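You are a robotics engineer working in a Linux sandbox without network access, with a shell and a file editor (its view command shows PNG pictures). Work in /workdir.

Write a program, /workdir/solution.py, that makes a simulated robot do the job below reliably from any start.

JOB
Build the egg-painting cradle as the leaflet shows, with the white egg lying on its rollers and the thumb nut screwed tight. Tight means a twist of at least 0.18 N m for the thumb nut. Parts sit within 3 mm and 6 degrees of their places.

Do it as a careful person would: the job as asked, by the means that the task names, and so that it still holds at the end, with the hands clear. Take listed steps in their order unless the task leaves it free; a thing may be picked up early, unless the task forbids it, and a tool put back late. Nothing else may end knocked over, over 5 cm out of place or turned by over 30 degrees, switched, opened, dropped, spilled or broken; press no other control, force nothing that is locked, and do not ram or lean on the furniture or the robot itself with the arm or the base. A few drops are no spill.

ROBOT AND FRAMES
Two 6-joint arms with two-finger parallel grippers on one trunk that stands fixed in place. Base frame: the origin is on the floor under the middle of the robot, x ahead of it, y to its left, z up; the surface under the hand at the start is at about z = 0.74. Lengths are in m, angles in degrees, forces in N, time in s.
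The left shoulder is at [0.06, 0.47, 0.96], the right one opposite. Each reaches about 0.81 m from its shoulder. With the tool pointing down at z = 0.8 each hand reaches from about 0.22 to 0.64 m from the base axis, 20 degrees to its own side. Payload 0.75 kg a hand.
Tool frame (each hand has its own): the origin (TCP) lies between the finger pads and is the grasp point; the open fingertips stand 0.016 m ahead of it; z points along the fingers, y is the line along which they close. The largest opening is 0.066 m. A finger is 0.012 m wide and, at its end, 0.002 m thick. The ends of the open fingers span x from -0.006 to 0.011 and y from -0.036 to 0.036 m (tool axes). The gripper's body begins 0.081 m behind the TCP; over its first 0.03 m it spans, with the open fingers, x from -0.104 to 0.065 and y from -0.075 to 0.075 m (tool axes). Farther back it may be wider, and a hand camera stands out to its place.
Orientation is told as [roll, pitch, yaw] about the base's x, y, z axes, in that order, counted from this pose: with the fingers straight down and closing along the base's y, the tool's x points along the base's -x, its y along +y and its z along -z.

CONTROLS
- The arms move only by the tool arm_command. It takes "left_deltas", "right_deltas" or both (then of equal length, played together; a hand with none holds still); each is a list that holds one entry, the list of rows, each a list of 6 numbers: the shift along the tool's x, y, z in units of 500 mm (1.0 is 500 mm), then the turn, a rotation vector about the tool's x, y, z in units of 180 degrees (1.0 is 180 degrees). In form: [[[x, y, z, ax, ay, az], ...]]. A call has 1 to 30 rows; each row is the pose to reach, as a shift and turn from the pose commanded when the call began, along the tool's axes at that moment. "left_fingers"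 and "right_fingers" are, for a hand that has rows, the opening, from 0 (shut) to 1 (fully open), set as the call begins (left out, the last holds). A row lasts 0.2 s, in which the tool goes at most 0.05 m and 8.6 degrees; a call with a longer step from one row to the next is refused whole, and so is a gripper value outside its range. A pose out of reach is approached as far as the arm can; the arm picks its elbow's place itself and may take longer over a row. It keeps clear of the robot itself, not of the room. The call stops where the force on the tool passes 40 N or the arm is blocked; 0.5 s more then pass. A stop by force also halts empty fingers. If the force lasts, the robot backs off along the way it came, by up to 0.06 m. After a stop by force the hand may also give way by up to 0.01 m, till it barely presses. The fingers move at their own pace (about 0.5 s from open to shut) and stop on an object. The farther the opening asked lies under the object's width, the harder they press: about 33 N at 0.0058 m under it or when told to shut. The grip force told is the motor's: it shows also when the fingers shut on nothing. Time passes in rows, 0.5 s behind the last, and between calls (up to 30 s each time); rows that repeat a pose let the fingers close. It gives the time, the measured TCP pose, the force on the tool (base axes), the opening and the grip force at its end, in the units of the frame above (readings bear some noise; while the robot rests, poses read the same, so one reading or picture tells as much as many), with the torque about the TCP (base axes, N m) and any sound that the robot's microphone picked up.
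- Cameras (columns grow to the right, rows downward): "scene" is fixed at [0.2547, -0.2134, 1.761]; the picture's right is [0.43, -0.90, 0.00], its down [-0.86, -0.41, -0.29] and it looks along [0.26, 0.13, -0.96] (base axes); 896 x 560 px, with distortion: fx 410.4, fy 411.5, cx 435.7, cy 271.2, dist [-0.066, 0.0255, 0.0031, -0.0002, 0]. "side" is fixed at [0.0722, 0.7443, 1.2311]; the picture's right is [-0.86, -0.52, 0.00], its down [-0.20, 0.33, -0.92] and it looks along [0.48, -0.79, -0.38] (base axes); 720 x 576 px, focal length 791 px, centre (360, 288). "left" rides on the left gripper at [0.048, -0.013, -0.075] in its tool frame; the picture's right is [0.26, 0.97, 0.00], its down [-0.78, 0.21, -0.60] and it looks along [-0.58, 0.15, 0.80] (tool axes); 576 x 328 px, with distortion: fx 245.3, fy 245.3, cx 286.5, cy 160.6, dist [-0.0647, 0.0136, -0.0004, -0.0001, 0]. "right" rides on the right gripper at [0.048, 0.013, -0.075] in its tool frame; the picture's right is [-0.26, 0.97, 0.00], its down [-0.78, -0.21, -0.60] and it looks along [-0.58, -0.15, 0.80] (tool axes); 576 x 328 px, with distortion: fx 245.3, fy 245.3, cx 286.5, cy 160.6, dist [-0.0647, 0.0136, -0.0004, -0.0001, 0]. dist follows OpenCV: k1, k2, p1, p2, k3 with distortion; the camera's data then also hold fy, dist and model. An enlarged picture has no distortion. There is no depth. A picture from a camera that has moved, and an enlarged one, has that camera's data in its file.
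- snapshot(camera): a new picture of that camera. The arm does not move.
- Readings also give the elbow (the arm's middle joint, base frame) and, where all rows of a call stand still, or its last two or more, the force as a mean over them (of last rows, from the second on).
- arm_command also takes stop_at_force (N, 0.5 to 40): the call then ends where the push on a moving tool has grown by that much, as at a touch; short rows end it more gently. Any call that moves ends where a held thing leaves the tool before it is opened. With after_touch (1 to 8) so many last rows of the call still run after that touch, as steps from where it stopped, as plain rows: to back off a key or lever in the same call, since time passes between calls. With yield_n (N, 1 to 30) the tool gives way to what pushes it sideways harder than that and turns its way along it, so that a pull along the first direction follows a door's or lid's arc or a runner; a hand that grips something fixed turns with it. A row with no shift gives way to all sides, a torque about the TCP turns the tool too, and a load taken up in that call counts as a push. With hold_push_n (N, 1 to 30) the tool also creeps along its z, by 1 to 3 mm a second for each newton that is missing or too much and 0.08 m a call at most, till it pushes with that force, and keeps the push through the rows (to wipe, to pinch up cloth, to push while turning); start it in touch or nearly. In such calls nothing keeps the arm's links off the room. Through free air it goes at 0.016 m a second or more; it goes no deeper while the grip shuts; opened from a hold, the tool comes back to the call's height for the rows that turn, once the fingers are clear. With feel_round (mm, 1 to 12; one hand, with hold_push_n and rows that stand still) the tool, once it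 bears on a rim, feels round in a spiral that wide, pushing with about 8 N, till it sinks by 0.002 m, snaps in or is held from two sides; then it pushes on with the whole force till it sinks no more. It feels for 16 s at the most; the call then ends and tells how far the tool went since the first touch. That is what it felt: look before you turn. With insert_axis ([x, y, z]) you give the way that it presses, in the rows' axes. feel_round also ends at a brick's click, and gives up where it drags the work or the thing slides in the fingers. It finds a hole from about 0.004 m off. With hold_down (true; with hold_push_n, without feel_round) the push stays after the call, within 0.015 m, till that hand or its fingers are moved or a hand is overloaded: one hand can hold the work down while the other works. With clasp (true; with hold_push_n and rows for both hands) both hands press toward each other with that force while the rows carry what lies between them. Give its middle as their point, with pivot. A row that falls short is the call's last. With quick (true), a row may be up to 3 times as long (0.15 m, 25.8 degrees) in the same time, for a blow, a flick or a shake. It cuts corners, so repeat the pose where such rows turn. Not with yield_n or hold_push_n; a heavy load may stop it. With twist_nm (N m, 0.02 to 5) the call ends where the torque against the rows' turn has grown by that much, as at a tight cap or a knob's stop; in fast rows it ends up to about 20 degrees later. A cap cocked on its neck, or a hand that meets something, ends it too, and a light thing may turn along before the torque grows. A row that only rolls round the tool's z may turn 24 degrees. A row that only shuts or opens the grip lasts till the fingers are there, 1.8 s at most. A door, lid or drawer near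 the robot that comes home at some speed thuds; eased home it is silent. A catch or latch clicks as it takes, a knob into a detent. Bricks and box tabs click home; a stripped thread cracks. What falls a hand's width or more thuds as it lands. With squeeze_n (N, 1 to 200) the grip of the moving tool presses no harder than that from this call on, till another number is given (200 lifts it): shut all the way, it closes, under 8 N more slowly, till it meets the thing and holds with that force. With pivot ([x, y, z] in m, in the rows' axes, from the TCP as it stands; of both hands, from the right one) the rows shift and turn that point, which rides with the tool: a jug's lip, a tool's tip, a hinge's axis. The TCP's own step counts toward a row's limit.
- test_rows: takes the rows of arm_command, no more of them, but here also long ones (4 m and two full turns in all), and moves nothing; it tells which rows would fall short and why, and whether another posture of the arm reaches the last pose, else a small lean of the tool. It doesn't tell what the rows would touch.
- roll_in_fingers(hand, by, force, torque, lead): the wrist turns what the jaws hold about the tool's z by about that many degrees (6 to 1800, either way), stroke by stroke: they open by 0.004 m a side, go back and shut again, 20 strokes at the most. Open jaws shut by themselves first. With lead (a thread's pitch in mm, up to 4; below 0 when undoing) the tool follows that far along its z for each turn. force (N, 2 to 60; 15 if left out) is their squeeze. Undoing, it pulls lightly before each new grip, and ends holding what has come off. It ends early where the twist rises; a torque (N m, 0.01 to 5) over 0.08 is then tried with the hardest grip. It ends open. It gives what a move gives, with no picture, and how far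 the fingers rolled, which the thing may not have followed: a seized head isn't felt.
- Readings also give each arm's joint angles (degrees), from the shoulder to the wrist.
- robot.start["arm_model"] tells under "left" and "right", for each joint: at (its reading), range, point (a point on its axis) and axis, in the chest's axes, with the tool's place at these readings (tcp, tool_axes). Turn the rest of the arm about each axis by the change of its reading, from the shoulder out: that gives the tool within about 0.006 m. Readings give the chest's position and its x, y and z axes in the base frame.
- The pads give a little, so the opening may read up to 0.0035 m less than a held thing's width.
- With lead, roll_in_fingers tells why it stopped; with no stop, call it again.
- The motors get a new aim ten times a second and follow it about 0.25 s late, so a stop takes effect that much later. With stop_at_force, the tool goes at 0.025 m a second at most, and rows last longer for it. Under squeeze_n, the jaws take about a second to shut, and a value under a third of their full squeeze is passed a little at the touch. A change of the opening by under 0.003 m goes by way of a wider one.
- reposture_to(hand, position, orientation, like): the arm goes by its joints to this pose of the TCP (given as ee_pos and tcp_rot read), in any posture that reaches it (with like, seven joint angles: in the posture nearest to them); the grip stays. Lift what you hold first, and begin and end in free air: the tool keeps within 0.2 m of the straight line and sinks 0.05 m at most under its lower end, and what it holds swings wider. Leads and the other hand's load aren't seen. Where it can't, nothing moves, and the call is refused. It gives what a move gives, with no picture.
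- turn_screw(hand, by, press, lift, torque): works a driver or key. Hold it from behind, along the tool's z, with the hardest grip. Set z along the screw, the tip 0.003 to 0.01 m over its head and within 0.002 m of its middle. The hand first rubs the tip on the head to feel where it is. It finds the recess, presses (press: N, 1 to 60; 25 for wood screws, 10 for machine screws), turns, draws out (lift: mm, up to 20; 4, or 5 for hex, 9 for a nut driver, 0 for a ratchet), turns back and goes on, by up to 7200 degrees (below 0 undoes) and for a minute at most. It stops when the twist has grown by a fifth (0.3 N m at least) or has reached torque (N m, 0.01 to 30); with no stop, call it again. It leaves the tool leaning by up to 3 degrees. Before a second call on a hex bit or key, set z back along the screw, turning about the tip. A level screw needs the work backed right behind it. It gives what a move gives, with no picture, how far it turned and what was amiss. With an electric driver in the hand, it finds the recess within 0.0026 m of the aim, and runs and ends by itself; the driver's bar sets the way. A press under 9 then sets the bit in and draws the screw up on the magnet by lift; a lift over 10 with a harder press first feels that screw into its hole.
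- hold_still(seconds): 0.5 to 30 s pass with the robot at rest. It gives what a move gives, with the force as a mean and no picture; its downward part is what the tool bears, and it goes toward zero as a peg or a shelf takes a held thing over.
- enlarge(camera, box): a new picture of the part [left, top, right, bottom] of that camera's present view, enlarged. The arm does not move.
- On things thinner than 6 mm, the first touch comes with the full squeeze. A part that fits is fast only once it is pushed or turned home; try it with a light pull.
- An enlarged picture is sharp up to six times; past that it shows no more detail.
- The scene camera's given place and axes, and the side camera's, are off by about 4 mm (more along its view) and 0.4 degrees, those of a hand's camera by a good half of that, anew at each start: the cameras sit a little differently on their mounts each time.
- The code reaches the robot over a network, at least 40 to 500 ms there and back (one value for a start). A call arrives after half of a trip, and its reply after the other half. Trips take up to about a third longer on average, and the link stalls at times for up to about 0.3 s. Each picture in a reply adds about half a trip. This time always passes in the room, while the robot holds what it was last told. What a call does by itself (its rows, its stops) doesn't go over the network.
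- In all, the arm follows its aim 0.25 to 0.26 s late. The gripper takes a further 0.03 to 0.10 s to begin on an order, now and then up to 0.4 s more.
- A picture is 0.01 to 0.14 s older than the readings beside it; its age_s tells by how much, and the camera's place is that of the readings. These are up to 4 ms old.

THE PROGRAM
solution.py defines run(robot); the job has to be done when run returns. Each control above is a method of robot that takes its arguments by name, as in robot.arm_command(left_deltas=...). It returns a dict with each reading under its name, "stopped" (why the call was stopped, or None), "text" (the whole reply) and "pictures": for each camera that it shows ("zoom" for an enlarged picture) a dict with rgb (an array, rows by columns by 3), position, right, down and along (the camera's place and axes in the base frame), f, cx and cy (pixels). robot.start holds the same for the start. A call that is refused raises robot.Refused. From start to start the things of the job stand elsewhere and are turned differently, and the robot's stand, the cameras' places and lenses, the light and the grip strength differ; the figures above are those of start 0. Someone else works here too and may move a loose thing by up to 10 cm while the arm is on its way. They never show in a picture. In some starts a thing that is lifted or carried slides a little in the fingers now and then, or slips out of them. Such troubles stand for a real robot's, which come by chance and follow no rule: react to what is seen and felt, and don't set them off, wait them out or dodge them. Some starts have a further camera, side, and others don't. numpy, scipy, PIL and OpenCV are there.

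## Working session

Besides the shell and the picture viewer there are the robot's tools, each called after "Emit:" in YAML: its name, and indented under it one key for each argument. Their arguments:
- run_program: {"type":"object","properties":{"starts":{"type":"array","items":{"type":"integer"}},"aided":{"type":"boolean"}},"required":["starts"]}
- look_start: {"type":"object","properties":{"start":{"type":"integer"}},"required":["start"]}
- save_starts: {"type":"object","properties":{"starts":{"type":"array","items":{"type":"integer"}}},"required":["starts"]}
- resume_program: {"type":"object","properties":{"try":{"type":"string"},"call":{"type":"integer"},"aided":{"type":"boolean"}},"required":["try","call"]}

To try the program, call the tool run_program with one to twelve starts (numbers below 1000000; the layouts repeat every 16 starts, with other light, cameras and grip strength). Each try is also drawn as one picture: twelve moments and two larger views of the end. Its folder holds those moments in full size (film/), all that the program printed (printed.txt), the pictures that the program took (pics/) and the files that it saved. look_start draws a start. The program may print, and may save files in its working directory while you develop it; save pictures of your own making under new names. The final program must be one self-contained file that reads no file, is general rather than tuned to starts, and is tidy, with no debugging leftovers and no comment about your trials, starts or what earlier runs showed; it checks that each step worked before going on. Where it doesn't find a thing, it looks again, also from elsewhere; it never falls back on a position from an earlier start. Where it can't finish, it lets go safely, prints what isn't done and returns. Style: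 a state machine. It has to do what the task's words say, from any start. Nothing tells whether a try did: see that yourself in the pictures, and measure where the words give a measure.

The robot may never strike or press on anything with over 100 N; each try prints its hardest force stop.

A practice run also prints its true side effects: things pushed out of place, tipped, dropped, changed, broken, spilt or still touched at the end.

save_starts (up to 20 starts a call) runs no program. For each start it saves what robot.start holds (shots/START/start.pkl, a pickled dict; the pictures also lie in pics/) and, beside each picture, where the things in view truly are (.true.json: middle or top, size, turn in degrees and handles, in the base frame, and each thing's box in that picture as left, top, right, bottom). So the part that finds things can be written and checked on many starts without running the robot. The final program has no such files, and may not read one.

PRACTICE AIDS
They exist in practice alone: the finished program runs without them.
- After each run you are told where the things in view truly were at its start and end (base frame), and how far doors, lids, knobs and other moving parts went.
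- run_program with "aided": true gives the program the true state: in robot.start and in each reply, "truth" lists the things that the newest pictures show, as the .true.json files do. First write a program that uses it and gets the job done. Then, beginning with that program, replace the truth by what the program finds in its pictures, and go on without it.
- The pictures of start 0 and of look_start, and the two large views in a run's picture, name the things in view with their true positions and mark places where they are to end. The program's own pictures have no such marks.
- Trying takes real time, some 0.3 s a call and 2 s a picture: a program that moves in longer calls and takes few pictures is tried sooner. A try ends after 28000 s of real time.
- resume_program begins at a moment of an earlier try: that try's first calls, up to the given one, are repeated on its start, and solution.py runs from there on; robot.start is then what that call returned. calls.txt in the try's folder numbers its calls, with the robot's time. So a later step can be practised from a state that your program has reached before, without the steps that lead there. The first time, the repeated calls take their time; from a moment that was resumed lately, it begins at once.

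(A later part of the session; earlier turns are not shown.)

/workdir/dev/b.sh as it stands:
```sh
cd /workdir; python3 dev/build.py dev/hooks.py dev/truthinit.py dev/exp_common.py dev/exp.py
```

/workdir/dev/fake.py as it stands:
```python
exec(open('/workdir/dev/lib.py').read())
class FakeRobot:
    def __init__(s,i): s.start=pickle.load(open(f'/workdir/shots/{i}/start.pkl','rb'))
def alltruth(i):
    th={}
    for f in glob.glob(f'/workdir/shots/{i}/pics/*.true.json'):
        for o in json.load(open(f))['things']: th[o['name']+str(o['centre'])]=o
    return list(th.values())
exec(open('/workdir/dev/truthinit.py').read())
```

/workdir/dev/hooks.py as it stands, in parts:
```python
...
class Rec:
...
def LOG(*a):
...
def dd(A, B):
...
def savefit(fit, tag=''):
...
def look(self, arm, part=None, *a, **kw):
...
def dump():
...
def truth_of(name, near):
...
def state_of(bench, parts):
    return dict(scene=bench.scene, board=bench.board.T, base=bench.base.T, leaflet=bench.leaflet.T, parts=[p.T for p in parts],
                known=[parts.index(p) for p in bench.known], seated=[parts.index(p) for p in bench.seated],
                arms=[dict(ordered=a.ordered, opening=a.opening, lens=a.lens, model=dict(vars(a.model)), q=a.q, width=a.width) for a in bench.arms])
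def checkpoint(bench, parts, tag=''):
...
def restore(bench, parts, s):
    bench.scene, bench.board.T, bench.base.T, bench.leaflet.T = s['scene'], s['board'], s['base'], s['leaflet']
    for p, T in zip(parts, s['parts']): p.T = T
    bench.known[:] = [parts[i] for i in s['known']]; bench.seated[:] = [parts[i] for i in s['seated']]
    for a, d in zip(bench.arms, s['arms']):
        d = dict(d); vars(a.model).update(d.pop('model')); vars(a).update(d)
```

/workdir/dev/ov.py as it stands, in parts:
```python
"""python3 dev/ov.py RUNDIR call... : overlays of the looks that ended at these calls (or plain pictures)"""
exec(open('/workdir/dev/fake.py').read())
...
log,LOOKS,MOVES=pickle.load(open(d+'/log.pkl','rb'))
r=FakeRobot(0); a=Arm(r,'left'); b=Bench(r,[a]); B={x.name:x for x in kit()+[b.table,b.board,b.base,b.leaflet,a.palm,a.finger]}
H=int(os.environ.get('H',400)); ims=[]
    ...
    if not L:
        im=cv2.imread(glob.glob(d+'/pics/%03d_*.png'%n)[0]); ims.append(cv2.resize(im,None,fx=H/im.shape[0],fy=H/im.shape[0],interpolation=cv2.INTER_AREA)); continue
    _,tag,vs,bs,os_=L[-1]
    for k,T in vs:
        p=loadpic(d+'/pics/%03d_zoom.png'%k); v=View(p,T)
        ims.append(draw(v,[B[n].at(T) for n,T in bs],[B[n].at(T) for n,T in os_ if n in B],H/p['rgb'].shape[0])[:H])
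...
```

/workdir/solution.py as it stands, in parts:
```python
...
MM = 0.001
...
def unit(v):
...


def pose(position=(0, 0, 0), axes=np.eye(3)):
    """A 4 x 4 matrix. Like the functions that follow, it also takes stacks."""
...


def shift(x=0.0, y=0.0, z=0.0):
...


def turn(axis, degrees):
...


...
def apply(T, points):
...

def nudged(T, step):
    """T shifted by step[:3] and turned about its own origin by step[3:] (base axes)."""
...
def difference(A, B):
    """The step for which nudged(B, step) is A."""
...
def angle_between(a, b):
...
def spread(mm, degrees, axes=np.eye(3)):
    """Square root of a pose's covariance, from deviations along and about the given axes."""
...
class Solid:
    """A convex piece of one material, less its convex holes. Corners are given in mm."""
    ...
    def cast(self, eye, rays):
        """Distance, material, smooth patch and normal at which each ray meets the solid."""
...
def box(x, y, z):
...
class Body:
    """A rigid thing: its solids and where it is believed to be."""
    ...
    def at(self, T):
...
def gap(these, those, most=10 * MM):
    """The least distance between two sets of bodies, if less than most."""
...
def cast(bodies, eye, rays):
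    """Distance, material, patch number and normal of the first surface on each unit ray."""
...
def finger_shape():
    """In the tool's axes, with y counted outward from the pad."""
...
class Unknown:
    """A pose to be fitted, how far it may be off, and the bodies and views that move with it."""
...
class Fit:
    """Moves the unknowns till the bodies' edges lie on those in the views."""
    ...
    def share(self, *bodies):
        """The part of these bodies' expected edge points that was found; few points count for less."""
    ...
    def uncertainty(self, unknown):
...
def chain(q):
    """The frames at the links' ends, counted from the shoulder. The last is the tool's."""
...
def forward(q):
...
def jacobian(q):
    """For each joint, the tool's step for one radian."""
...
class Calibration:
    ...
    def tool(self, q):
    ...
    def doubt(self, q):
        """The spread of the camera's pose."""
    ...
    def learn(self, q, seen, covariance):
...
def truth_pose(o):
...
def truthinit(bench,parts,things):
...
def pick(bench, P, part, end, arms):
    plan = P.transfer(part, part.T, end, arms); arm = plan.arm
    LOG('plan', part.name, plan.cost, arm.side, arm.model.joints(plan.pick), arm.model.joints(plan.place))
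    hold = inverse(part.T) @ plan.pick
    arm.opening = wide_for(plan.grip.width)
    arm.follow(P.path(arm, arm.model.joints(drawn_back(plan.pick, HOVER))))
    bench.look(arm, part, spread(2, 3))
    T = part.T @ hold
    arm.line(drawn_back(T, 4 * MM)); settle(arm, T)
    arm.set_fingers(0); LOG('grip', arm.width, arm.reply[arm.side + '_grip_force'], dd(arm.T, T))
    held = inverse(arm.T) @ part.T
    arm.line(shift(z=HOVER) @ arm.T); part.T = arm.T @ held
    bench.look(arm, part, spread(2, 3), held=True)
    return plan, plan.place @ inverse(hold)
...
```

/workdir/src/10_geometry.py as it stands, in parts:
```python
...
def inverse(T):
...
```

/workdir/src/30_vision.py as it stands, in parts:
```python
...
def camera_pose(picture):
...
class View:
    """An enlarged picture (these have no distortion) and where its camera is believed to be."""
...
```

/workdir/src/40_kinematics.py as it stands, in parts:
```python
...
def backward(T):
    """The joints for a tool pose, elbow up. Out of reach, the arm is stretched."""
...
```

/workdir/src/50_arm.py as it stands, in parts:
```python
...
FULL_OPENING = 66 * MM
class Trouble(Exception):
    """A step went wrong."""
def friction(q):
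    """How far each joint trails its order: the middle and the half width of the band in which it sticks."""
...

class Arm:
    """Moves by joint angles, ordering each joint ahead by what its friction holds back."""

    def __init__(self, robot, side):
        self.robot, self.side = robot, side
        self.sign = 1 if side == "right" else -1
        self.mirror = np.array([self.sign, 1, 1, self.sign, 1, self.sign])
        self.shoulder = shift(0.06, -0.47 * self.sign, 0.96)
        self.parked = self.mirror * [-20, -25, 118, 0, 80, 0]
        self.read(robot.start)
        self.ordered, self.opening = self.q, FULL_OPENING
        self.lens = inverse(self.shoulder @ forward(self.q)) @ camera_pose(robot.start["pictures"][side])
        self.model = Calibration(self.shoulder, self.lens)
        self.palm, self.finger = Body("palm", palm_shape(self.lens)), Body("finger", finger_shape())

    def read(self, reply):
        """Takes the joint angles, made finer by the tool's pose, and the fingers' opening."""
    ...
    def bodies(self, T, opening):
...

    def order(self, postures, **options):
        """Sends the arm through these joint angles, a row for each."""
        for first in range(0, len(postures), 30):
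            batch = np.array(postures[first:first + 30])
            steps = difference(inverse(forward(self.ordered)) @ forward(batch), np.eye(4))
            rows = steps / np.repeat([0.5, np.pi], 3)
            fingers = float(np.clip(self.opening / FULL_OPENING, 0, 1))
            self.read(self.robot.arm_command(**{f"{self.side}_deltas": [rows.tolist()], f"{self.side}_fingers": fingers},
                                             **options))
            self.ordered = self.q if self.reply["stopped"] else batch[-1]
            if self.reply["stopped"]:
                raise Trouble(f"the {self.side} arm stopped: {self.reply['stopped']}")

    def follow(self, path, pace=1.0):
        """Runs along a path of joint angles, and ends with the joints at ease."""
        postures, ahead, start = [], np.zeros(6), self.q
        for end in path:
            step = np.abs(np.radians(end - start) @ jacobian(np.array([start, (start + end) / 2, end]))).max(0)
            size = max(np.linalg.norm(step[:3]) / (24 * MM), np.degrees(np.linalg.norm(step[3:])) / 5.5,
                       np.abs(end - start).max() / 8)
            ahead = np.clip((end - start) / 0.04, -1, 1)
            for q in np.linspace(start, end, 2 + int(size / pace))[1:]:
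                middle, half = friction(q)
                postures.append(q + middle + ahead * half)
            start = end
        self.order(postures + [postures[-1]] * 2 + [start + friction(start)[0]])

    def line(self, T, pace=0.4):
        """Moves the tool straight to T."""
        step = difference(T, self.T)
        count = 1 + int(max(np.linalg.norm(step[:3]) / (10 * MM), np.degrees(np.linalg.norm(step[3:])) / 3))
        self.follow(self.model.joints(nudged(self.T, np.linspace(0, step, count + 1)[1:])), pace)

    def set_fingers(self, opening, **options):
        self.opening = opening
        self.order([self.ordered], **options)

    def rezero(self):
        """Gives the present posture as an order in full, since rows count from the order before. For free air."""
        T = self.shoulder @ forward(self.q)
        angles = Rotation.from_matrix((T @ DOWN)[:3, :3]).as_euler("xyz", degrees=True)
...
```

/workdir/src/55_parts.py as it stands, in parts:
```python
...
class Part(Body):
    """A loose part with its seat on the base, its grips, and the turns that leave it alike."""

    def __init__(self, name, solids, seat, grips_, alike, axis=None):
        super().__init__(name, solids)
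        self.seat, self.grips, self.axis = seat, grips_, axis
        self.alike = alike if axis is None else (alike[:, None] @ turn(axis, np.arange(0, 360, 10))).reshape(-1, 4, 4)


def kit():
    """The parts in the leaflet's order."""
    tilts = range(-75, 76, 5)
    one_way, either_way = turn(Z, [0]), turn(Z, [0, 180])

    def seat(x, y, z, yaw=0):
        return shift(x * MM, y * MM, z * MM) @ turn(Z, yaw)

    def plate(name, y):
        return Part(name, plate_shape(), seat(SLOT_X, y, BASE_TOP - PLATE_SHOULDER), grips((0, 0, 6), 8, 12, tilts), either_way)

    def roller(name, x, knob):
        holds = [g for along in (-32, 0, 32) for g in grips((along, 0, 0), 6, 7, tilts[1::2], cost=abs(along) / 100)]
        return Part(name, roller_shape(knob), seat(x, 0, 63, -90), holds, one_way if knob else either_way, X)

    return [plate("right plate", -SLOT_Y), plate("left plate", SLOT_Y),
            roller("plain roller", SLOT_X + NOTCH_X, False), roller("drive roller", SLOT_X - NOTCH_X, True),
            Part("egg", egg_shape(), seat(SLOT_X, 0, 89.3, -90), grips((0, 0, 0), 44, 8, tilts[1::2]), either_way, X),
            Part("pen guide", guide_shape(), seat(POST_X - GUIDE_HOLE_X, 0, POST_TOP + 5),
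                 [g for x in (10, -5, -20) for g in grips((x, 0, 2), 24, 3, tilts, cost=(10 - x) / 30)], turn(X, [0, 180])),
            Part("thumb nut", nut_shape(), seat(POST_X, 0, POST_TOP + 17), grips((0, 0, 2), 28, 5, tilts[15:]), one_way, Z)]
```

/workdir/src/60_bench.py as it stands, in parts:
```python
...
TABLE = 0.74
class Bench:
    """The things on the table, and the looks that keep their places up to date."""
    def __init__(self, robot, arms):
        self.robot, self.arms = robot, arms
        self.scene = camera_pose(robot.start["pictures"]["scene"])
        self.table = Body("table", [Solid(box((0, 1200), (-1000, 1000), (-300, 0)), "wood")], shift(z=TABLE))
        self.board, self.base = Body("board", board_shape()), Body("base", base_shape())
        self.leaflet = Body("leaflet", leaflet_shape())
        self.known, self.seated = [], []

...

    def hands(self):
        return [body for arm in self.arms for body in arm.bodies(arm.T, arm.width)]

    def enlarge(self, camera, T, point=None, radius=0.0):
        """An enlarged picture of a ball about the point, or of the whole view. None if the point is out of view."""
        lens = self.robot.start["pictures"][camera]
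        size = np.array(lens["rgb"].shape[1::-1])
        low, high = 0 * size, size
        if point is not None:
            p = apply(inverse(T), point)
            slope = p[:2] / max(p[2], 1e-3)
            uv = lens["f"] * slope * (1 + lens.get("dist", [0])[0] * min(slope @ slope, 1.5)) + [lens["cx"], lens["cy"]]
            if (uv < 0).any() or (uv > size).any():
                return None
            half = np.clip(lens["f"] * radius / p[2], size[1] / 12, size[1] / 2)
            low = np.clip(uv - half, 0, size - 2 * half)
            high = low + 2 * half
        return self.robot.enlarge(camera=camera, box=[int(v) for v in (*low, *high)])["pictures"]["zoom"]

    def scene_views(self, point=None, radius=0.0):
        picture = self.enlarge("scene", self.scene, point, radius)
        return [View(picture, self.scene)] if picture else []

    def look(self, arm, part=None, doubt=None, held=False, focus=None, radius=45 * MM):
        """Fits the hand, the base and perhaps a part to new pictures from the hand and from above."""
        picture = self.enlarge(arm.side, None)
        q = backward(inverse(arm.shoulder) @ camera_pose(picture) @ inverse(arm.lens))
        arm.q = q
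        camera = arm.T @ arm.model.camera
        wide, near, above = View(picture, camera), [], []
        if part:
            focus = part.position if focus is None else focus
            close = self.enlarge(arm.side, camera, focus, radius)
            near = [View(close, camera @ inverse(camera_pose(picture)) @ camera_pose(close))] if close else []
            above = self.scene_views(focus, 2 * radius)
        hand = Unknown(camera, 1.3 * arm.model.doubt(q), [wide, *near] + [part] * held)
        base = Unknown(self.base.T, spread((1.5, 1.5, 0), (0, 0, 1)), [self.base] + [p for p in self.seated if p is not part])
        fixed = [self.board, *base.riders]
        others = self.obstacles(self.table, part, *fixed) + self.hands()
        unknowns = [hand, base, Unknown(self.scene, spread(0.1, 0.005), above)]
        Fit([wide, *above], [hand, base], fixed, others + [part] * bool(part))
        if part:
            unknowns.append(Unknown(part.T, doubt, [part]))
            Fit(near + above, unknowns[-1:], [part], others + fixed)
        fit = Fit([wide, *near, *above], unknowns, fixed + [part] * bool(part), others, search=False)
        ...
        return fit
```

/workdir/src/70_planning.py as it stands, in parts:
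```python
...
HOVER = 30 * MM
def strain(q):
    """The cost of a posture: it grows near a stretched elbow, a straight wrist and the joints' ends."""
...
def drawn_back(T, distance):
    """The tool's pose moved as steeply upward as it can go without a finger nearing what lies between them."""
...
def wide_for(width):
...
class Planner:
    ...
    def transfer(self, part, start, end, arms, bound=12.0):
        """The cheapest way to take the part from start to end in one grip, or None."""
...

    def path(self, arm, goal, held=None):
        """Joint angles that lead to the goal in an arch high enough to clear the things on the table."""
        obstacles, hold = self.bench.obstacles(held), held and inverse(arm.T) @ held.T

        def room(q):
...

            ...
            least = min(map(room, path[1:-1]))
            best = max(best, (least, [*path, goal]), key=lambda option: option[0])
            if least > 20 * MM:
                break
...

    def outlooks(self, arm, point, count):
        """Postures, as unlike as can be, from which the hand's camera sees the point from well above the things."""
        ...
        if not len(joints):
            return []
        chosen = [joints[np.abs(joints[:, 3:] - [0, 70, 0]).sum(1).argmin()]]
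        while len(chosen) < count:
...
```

```bash
cd /workdir && export OPENBLAS_NUM_THREADS=1 && python3 - <<'E'
s=open('dev/ov.py').read()
s=s.replace("H=int(","PIC=dict(zip([l[0] for l in log if l[1]=='enlarge'],sorted(glob.glob(d+'/pics/*zoom.png'),key=lambda f:int(f.split('/')[-1].split('_')[0]))))\nif os.path.exists('/tmp/m.png'): os.remove('/tmp/m.png')\nH=int(")
s=s.replace("glob.glob(d+'/pics/%03d_*.png'%n)[0]","PIC[n]").replace("d+'/pics/%03d_zoom.png'%k","PIC[k]")
open('dev/ov.py','w').write(s)
s=open('src/60_bench.py').read()
s=s.replace('''        picture = self.enlarge(arm.side, None)
        q = backward(inverse(arm.shoulder) @ camera_pose(picture) @ inverse(arm.lens))
        arm.q = q
        camera = arm.T @ arm.model.camera
        wide, near, above = View(picture, camera), [], []
''','''        q, camera = arm.q, arm.T @ arm.model.camera
        wide, near, above = View(self.enlarge(arm.side, camera), camera), [], []
''').replace("camera @ inverse(camera_pose(picture)) @ camera_pose(close)","camera")
open('src/60_bench.py','w').write(s)
E
python3 dev/ov.py 011_0 53 44 54 66
```

```text
(no output)
```

View /tmp/m.png

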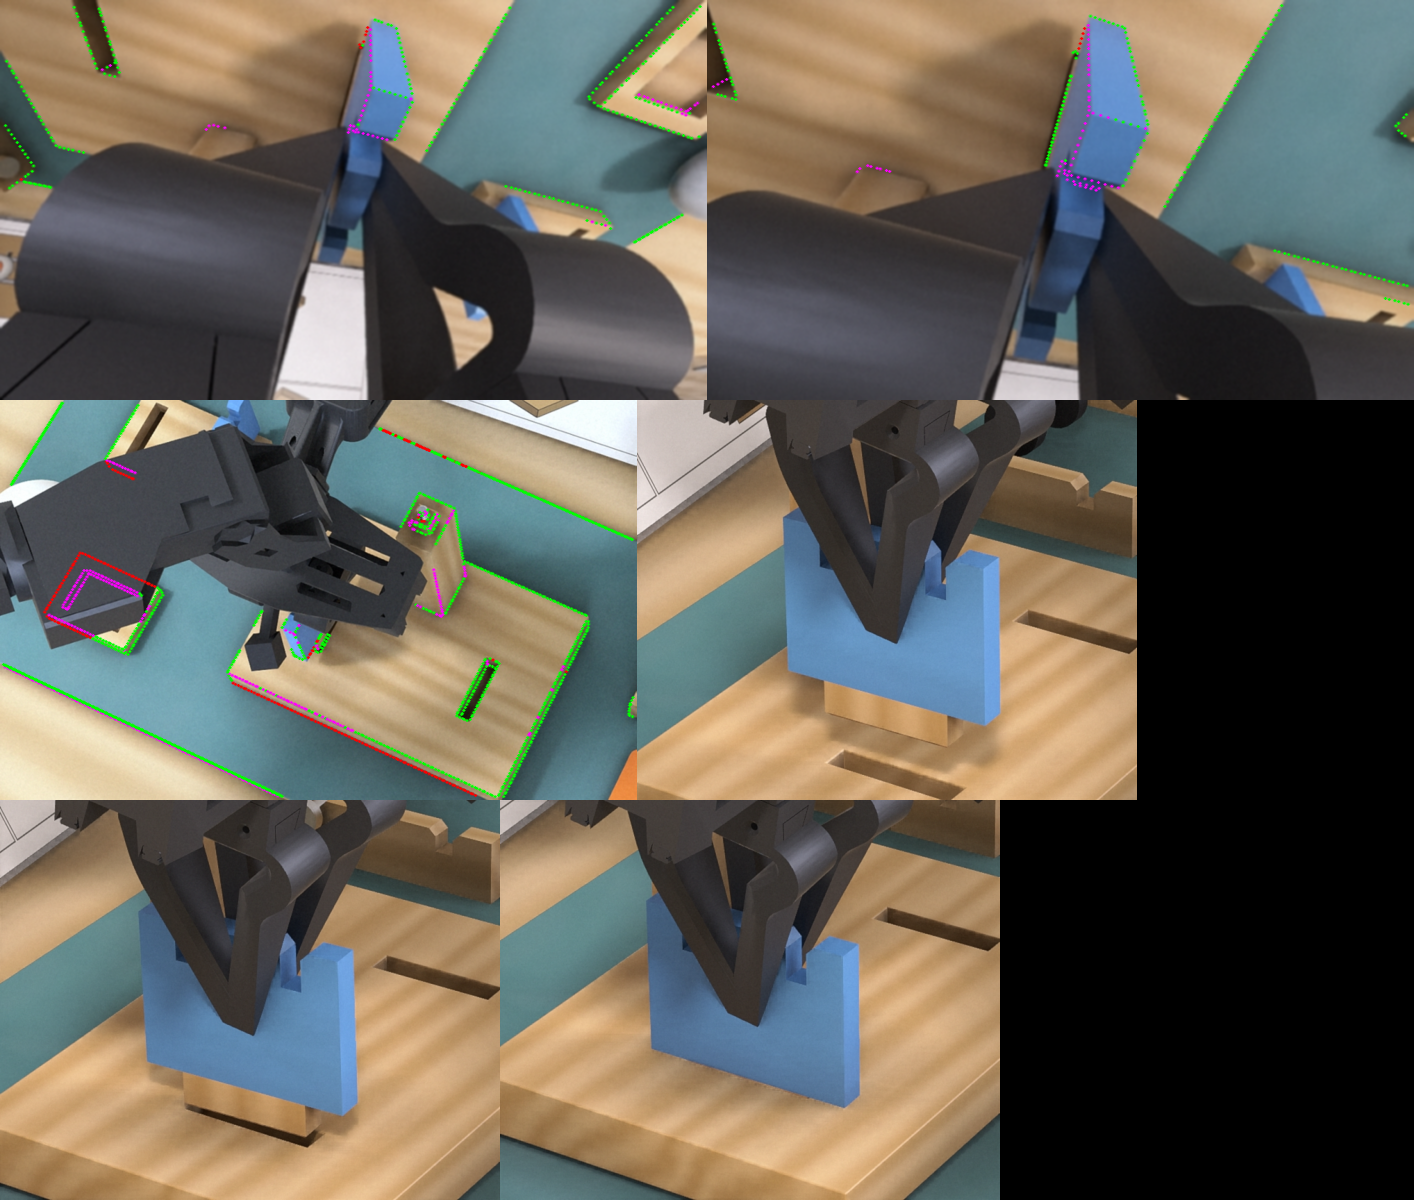

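```bash
cd /workdir && python3 -c "
import cv2,numpy as np
a=cv2.imread('runs/011_start0/pics/059_zoom.png');print(a.shape)
cv2.imwrite('/tmp/m.png',cv2.resize(a[370:576,240:520],None,fx=3,fy=3,interpolation=cv2.INTER_CUBIC))"
```

```text
(576, 720, 3)
```

View /tmp/m.png

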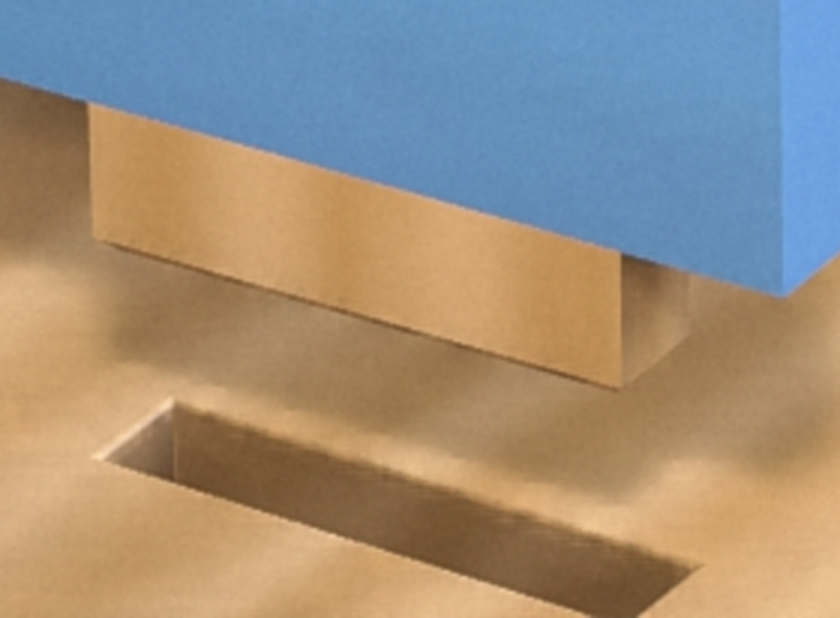

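```bash
cd /workdir
python3 - <<'E'
s=open('src/50_arm.py').read()
a=s.index('    def order(')
s=s[:a]+'''    def order(self, postures, **options):
        """Sends the arm through these joint angles, a row for each."""
        for first in range(0, len(postures), 30):
            batch, before = np.array(postures[first:first + 30]), self.T
            rows = difference(inverse(forward(self.ordered)) @ forward(batch), np.eye(4)) / np.repeat([0.5, np.pi], 3)
            fingers = float(np.clip(self.opening / FULL_OPENING, 0, 1))
            self.read(self.robot.arm_command(**{f"{self.side}_deltas": [rows.tolist()], f"{self.side}_fingers": fingers},
                                             **options))
            self.ordered = batch[-1]
            if self.held:
                self.held.T = self.T @ inverse(before) @ self.held.T
            if self.reply["stopped"]:
                self.ordered = self.q + friction(self.q)[0]
                raise Trouble(f"the {self.side} arm stopped: {self.reply['stopped']}")

    def follow(self, path, pace=1.0, free=True):
        """Runs along a path of joint angles, and ends with the joints at ease.

        Rows count from the order before, so what a move in free air misses corrects the record of that order.
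        """
        postures, start = [], self.q
        for end in path:
            step = np.abs(np.radians(end - start) @ jacobian(np.array([start, (start + end) / 2, end]))).max(0)
            size = max(np.linalg.norm(step[:3]) / (24 * MM), np.degrees(np.linalg.norm(step[3:])) / 5,
                       np.abs(end - start).max() / 8)
            for q in np.linspace(start, end, 2 + int(size / pace))[1:]:
                middle, half = friction(q)
                postures += within_reach(postures[-1] if postures else self.ordered,
                                         q + middle + np.clip((end - start) / 0.04, -1, 1) * half)
            start = end
        self.order(postures + [postures[-1]] * 2 + [start + friction(start)[0]])
        if free:
            self.ordered = self.ordered + 0.35 * np.clip(self.q - start, -1.5, 1.5)

    def line(self, T, pace=0.4, free=True):
        """Moves the tool straight to T."""
        step = difference(T, self.T)
        count = 1 + int(max(np.linalg.norm(step[:3]) / (10 * MM), np.degrees(np.linalg.norm(step[3:])) / 3))
        self.follow(self.model.joints(nudged(self.T, np.linspace(0, step, count + 1)[1:])), pace, free)

    def set_fingers(self, opening, **options):
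        self.opening = opening
        self.order([self.ordered], **options)
'''
s=s.replace('''class Arm:''','''def within_reach(start, end):
    """The postures, as few as a row's length allows, that lead from start to end."""
    step = difference(forward(end), forward(start))
    rows = max(np.linalg.norm(step[:3]) / 0.047, np.degrees(np.linalg.norm(step[3:])) / 8)
    return list(np.linspace(start, end, 2 + int(rows))[1:])


class Arm:''')
s=s.replace("self.ordered, self.opening = self.q, FULL_OPENING","self.ordered, self.opening, self.held = self.q + friction(self.q)[0], FULL_OPENING, None")
s=s.replace("self.lens = inverse","lens = inverse").replace("self.lens","lens")
open('src/50_arm.py','w').write(s)

s=open('src/60_bench.py').read()
a=s.index('    def scene_views(')
s=s[:a]+'''    def look(self, arm, part=None, doubt=None):
        """Fits the hand, the base and perhaps a part to new pictures from all the cameras that see them."""
        sights = {}
        for looker in [arm] + [self.watcher] * (self.watcher not in (None, arm)):
            camera = looker.T @ looker.model.camera
            views = self.views(looker.side, camera) + (self.views(looker.side, camera, part.position, 55 * MM) if part else [])
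            sights[looker] = views, Unknown(camera, 1.3 * looker.model.doubt(looker.q), views + [part] * (looker.held is not None))
        above = self.views("scene", self.scene, part.position, 90 * MM) if part else []
        views = [view for views, _ in sights.values() for view in views] + above
        base = Unknown(self.base.T, spread((1.5, 1.5, 0), (0, 0, 1)) * bool(part), [self.base] + [p for p in self.seated if p is not part])
        fixed = [self.board, *base.riders]
        others = self.obstacles(self.table, part, *fixed) + self.hands()
        unknowns = [hand for _, hand in sights.values()] + [base, Unknown(self.scene, spread(0.1, 0.005), above)]
        fit = Fit(views, unknowns, fixed, others + [part] * bool(part))
        if part:
            unknowns.append(Unknown(part.T, doubt, [part]))
            Fit(views, unknowns[-1:], [part], others + fixed)
            fit = Fit(views, unknowns, fixed + [part], others, search=False)
        for looker, (_, hand) in sights.items():
            looker.model.learn(looker.q, hand.T, fit.uncertainty(hand))
        return fit
'''
s=s.replace('def enlarge(self','def views(self').replace("An enlarged picture of a ball about the point, or of the whole view. None if the point is out of view.","A list of one new view, of a ball about the point or of all that the camera sees. Empty if out of sight.")
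s=s.replace("                return None\n","                return []\n").replace('''return self.robot.enlarge(camera=camera, box=[int(v) for v in (*low, *high)])["pictures"]["zoom"]''','''return [View(self.robot.enlarge(camera=camera, box=[int(v) for v in (*low, *high)])["pictures"]["zoom"], T)]''')
s=s.replace("self.known, self.seated = [], []","self.known, self.seated, self.watcher = [], [], None")
s=s.replace('''    def hands(self):
        return [body for arm in self.arms for body in arm.bodies(arm.T, arm.width)]''','''    def hands(self, *but):
        return [body for arm in self.arms if arm not in but for body in arm.bodies(arm.T, arm.width) + [arm.forearm_at(arm.q)]]''')
open('src/60_bench.py','w').write(s)
s=open('src/50_arm.py').read()
s=s.replace('''    def order(''','''    def forearm_at(self, q):
        return self.forearm.at(self.model.shoulder @ chain(q + self.model.zeros)[3])

    def order(''').replace('''Body("finger", finger_shape())
''','''Body("finger", finger_shape())
        self.forearm = Body("forearm", [Solid(box((-28, 28), (-32, 32), (-330, 25)), "unsure")])
''')
open('src/50_arm.py','w').write(s)

s=open('src/70_planning.py').read()
a=s.index('    def outlooks(')
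s=s[:a]+'''    def outlooks(self, arm, point, tilts):
        """Postures from which the hand's camera sees the point, with the hand well clear of everything."""
        bearing, tilt, roll = np.array(list(itertools.product(range(-105, 106, 15), tilts, range(0, 360, 45)))).T
        cameras = pose(point) @ turn(Z, bearing) @ turn(Y, 180 - tilt) @ turn(Z, roll) @ shift(z=-0.3) @ turn(X, -12)
        poses = cameras @ inverse(arm.model.camera)
        joints = arm.model.joints(poses)
        easy = (strain(joints) < 0.3) & (np.abs(joints[:, 3]) < 75) & (poses[:, 2, 2] < -0.5)
        air = self.bench.obstacles() + self.bench.hands(arm) + [self.bench.table.at(shift(z=TABLE + 0.06))]
        return np.array([q for q, T in zip(joints[easy], poses[easy])
                         if gap(arm.bodies(T, FULL_OPENING) + [arm.forearm_at(q)], air, 45 * MM) >= 45 * MM])

    def varied_outlooks(self, arm, point, count):
        joints = self.outlooks(arm, point, (15, 45))
        chosen = sorted(joints, key=lambda q: np.abs(q[3:] - [0, 70, 0]).sum())[:1]
        while 0 < len(chosen) < count:
            apart = np.linalg.norm((joints - np.array(chosen)[:, None]) * [2, 2, 2, 1.5, 2, 1], axis=2).min(0)
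            chosen.append(joints[apart.argmax()])
        return chosen[:1] + sorted(chosen[1:], key=lambda q: q[5])

    def watching_posture(self, arm, part, other_eye):
        """Where the hand sees most of the part, and across the other eye's line of sight."""
        cover, points = self.bench.obstacles(part) + self.bench.hands(arm), apply(part.T, part.cloud[::3])

        def merit(q):
            eye = (arm.model.tool(q) @ arm.model.camera)[:3, 3]
            seen = cast(cover, eye, unit(points - eye))[0] > np.linalg.norm(points - eye, axis=1)
            across = np.linalg.norm(np.cross(unit(eye - part.position), unit(other_eye - part.position)))
            return seen.mean() + across - np.abs(q - arm.q).sum() / 1500

        return max(self.outlooks(arm, part.position, (55, 70)), key=merit, default=None)
'''
s=s.replace('''obstacles, hold = self.bench.obstacles(held), held and inverse(arm.T) @ held.T
''','''held = arm.held
        obstacles, hold = self.bench.obstacles(held) + self.bench.hands(arm), held and inverse(arm.T) @ held.T
''').replace("def path(self, arm, goal, held=None)","def path(self, arm, goal)").replace("(least, [*path, goal])","(least, [path[0], path[-1], goal] if rise else [goal])")
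open('src/70_planning.py','w').write(s)

s=open('src/55_parts.py').read()
s=s.replace('''def __init__(self, name, solids, seat, grips_, alike, axis=None):
        super().__init__(name, solids)
        self.seat, self.grips, self.axis = seat, grips_, axis
''','''def __init__(self, name, solids, seat, depth, grips_, alike, axis=None):
        super().__init__(name, solids)
        self.seat, self.depth, self.grips, self.axis = seat, depth * MM, grips_, axis
''').replace("its seat on the base, its grips,","its seat on the base, how deep it goes in, its grips,")
s=s.replace("PLATE_SHOULDER), grips","PLATE_SHOULDER), 12, grips").replace("-90), holds","-90), 12, holds").replace("89.3, -90), grips","89.3, -90), 0, grips").replace("POST_TOP + 5),","POST_TOP + 5), 9.5,").replace("POST_TOP + 17), grips","POST_TOP + 17), 8, grips")
s=s.replace('''def kit():''','''    def doubt(self, mm, degrees):
        """A spread of its pose, without the turn about an axis that leaves it alike."""
        S = spread(mm, degrees)
        if self.axis is not None:
            axis = self.T[:3, :3] @ self.axis
            S[3:] -= np.outer(axis, axis @ S[3:])
        return S

    def off(self, T):
        """How far it is from the pose T: the shift, and the least angle to any pose alike."""
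        axis = self.axis
        if axis is None:
            return self.position - T[:3, 3], np.degrees(np.linalg.norm(difference(self.T, T @ self.alike)[:, 3:], axis=1).min())
        return self.position - T[:3, 3], min(angle_between(self.T[:3, :3] @ axis, A[:3, :3] @ axis) for A in T @ self.alike)


def kit():''').replace("-1, 4, 4)\n\n\n    def doubt","-1, 4, 4)\n\n    def doubt")
open('src/55_parts.py','w').write(s)
s=open('dev/hooks.py').read().replace("lens=a.lens, ","")
s=s.replace("q=a.q, width=a.width)","q=a.q, width=a.width, held=a.held and parts.index(a.held))").replace("vars(a).update(d)","vars(a).update(d); a.held = None if a.held is None else parts[a.held]")
s=s.replace("return dict(scene=","return dict(watcher=bench.watcher and bench.watcher.side, scene=").replace("    for p, T in zip(parts, s['parts'])","    bench.watcher = {a.side: a for a in bench.arms}.get(s['watcher'])\n    for p, T in zip(parts, s['parts'])")
open('dev/hooks.py','w').write(s)
s=open('dev/ov.py').read().replace("a.palm,a.finger","a.palm,a.finger,a.forearm");open('dev/ov.py','w').write(s)
E
cat > dev/exp_common.py <<'E'
class Job:
    def __init__(s, robot, resume=None):
        global REC
        REC = robot = Rec(robot)
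        now = robot.start
        if resume: robot.start = pickle.load(open(os.path.dirname(resume) + '/start.pkl', 'rb'))
        s.arms = arms = [Arm(robot, k) for k in ('left', 'right')]
        s.bench = bench = Bench(robot, arms); s.parts = kit(); s.P = P = Planner(bench)
        if resume:
            restore(bench, s.parts, pickle.load(open(resume, 'rb'))); return
        truthinit(bench, s.parts, robot.start['truth'])
        for a in arms: a.follow([a.parked], 1.5)
        views = [v for y in (-0.19, 0, 0.19) for v in bench.views('scene', bench.scene, apply(bench.board.T, [0, y, 0.01]), 0.16)]
        u = Unknown(bench.scene, spread(5, 0.5), views)
        f = Fit(views, [u], [bench.board, bench.base], bench.known + [bench.leaflet]); LOG('scene', dd(u.T, bench.scene), f.share()); savefit(f)
        bench.scene = u.T
        for a in arms:
            for q in P.varied_outlooks(a, apply(bench.board.T, [-0.03, -0.1 * a.sign, 0]), 6):
                s.go(a, q); bench.look(a)
            s.go(a, a.parked)
        s.cp()
    def cp(s, tag=''): checkpoint(s.bench, s.parts, tag)
    def go(s, a, q):
        if s.bench.watcher is a: s.bench.watcher = None
        if np.abs(q - a.q).max() > 3: a.follow(s.P.path(a, q), 0.8 if a.held else 1.5)
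    def other(s, a): return s.arms[1 - s.arms.index(a)]
    def pick(s, part, end, arms=None):
        bench, P = s.bench, s.P
        plan = P.transfer(part, part.T, end, arms or s.arms); s.arm = arm = plan.arm; s.part = part; s.plan = plan
        s.go(s.other(arm), s.other(arm).parked)
        LOG('plan', part.name, '%.2f' % plan.cost, arm.side, arm.model.joints(plan.pick), arm.model.joints(plan.place))
        hold = inverse(part.T) @ plan.pick
        arm.opening = wide_for(plan.grip.width)
        s.go(arm, arm.model.joints(drawn_back(plan.pick, HOVER)))
        bench.look(arm, part, part.doubt(2, 5))
        T = part.T @ hold
        arm.line(drawn_back(T, 6 * MM)); settle(arm, T, 3, 1.0)
        arm.set_fingers(0); LOG('grip', arm.width, arm.reply[arm.side + '_grip_force'], dd(arm.T, T))
        arm.held = part; part.T = T @ inverse(plan.grip.T)
        s.seat = inverse(bench.base.T) @ plan.place @ inverse(plan.grip.T)
        arm.line(shift(z=HOVER) @ arm.T)
        s.see()
    def G(s, h=0): return shift(z=h * MM) @ s.bench.base.T @ s.seat
    def see(s, mm=2.5, deg=4):
        s.bench.look(s.arm, s.part, s.part.doubt(mm, deg))
        o = truth_of(s.part.name.split()[-1], s.part.position)
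        LOG('off', dd(s.part.T, s.G()), 'vs truth', o and (s.part.position - truth_pose(o)[:3, 3]) * 1e3)
    def bring(s, h, n=1, tol=0.7, free=True):
        T = s.G(h) @ inverse(s.part.T) @ s.arm.T
        settle(s.arm, T, n, tol) if free else s.arm.line(T, free=False)
        LOG('at', h, dd(s.part.T, s.G()))
    def carry(s):
        arm, part, d = s.arm, s.part, s.part.depth / MM
        s.go(arm, arm.model.joints(s.G(d + 22) @ inverse(part.T) @ arm.T))
        w = s.other(arm); q = s.P.watching_posture(w, part, (arm.T @ arm.model.camera)[:3, 3])
        if q is not None: w.opening = FULL_OPENING; s.go(w, q); s.bench.watcher = w
        s.see()
    def insert(s):
        d = s.part.depth / MM
        s.bring(d + 12)
        for k in range(6):
            s.bring(d + 4); s.see(); s.bring(d + 2.5, 3)
            if not d: break
            s.bring(d - 1, free=False); s.bring(d - 4, free=False)
            if dd(s.part.T, s.G())[2] < d - 1.8: break
        for h in np.arange(-2, max(d - 5, 2), 3)[::-1]:
            s.bring(h, free=False)
            if dd(s.part.T, s.G())[2] < 0.7: break
        s.see()
    def release(s):
        arm = s.arm; arm.follow([arm.q], free=False); arm.held = None
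        arm.set_fingers(arm.width + 9 * MM); arm.line(drawn_back(arm.T, HOVER)); s.see()
    def whole(s, part):
        if part is s.parts[0] and not s.P.transfer(part, part.T, s.bench.base.T @ part.seat, s.arms):
            s.pick(part, s.bench.base.T @ s.parts[1].seat); s.carry(); s.insert(); s.release(); s.go(s.arm, s.arm.parked)
        s.pick(part, s.bench.base.T @ part.seat); s.carry(); s.insert(); s.release(); s.bench.seated.append(part); s.cp(part.name)
def settle(arm, T, n=3, tol=0.7):
    for k in range(n):
        arm.line(T)
        if np.linalg.norm(dd(arm.T, T)[:3] * [1, 1, 0.6]) < tol: break
def sidepic(bench, point, r=0.05):
    if 'side' in REC.start['pictures']: bench.views('side', camera_pose(REC.start['pictures']['side']), point, r); LOG('sidepic')
def run(robot):
    try: main(robot)
    finally: dump()
E
cat > dev/exp.py <<'E'
def main(robot):
    J = Job(robot)
    for p in J.parts[:6]: J.whole(p)
    p = J.parts[6]; J.pick(p, J.bench.base.T @ p.seat); J.carry(); J.bring(20); J.cp('nut')
E
sh dev/b.sh
```

```text
(no output)
```

Emit:
run_program:
  starts: [2,8]
  aided: true

```text
start 2: the program ran to its end; ended at 831 s after 419 calls; force stops 0; side effects: ec nut is still touched; picture: runs/013_start2/film.png
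truly, at the start (base frame, m): bearing plate middle [0.54, 0.245, 0.777], turned -90.0 degrees; bearing plate middle [0.54, 0.185, 0.777], turned -90.0 degrees; plain roller middle [0.467, -0.272, 0.751], turned -169.0 degrees; drive roller middle [0.523, -0.168, 0.763], turned -90.0 degrees; wooden egg middle [0.498, 0.307, 0.768], turned -178.0 degrees; pen guide middle [0.435, -0.13, 0.751], turned -90.0 degrees; thumb nut middle [0.376, -0.184, 0.753], turned -122.0 degrees; cradle base middle [0.482, 0.03, 0.815], turned -90.0 degrees; project board middle [0.49, 0.03, 0.754], turned -90.0 degrees; egg cradle leaflet middle [0.742, -0.043, 0.873], turned -95.0 degrees
truly, at the end (base frame, m): bearing plate middle [0.475, 0.08, 0.784], turned 91.0 degrees; bearing plate middle [0.476, -0.02, 0.784], turned -89.0 degrees; plain roller middle [0.493, 0.031, 0.804], turned -90.0 degrees; drive roller middle [0.458, 0.023, 0.804], turned -90.0 degrees; wooden egg middle [0.476, 0.031, 0.83], turned 91.0 degrees; pen guide middle [0.512, 0.031, 0.871], turned -90.0 degrees; thumb nut middle [0.522, 0.03, 0.901], turned -70.0 degrees; cradle base middle [0.483, 0.03, 0.815], turned -90.0 degrees; project board middle [0.489, 0.03, 0.754], turned -90.0 degrees; egg cradle leaflet middle [0.742, -0.043, 0.873], turned -95.0 degrees

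start 8: the program ran to its end; ended at 747 s after 415 calls; force stops 0; side effects: ec nut is still touched; picture: runs/013_start8/film.png
truly, at the start (base frame, m): bearing plate middle [0.54, 0.195, 0.777], turned -90.0 degrees; bearing plate middle [0.54, 0.135, 0.777], turned -90.0 degrees; plain roller middle [0.575, -0.21, 0.763], turned -90.0 degrees; drive roller middle [0.523, -0.218, 0.763], turned -90.0 degrees; wooden egg middle [0.605, 0.252, 0.768], turned 163.0 degrees; pen guide middle [0.435, -0.18, 0.751], turned -90.0 degrees; thumb nut middle [0.625, -0.344, 0.747], turned -176.0 degrees; cradle base middle [0.483, -0.02, 0.815], turned -90.0 degrees; project board middle [0.49, -0.02, 0.754], turned -90.0 degrees
truly, at the end (base frame, m): bearing plate middle [0.475, 0.028, 0.784], turned -89.0 degrees; bearing plate middle [0.476, -0.072, 0.784], turned -89.0 degrees; plain roller middle [0.493, -0.022, 0.804], turned 91.0 degrees; drive roller middle [0.458, -0.029, 0.804], turned -89.0 degrees; wooden egg middle [0.475, -0.022, 0.83], turned 93.0 degrees; pen guide middle [0.512, -0.021, 0.871], turned -89.0 degrees; thumb nut middle [0.522, -0.021, 0.906], turned -95.0 degrees; cradle base middle [0.483, -0.022, 0.815], turned -89.0 degrees; project board middle [0.49, -0.02, 0.754], turned -90.0 degrees; egg cradle leaflet middle [0.733, -0.097, 0.873], turned -92.0 degrees
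```

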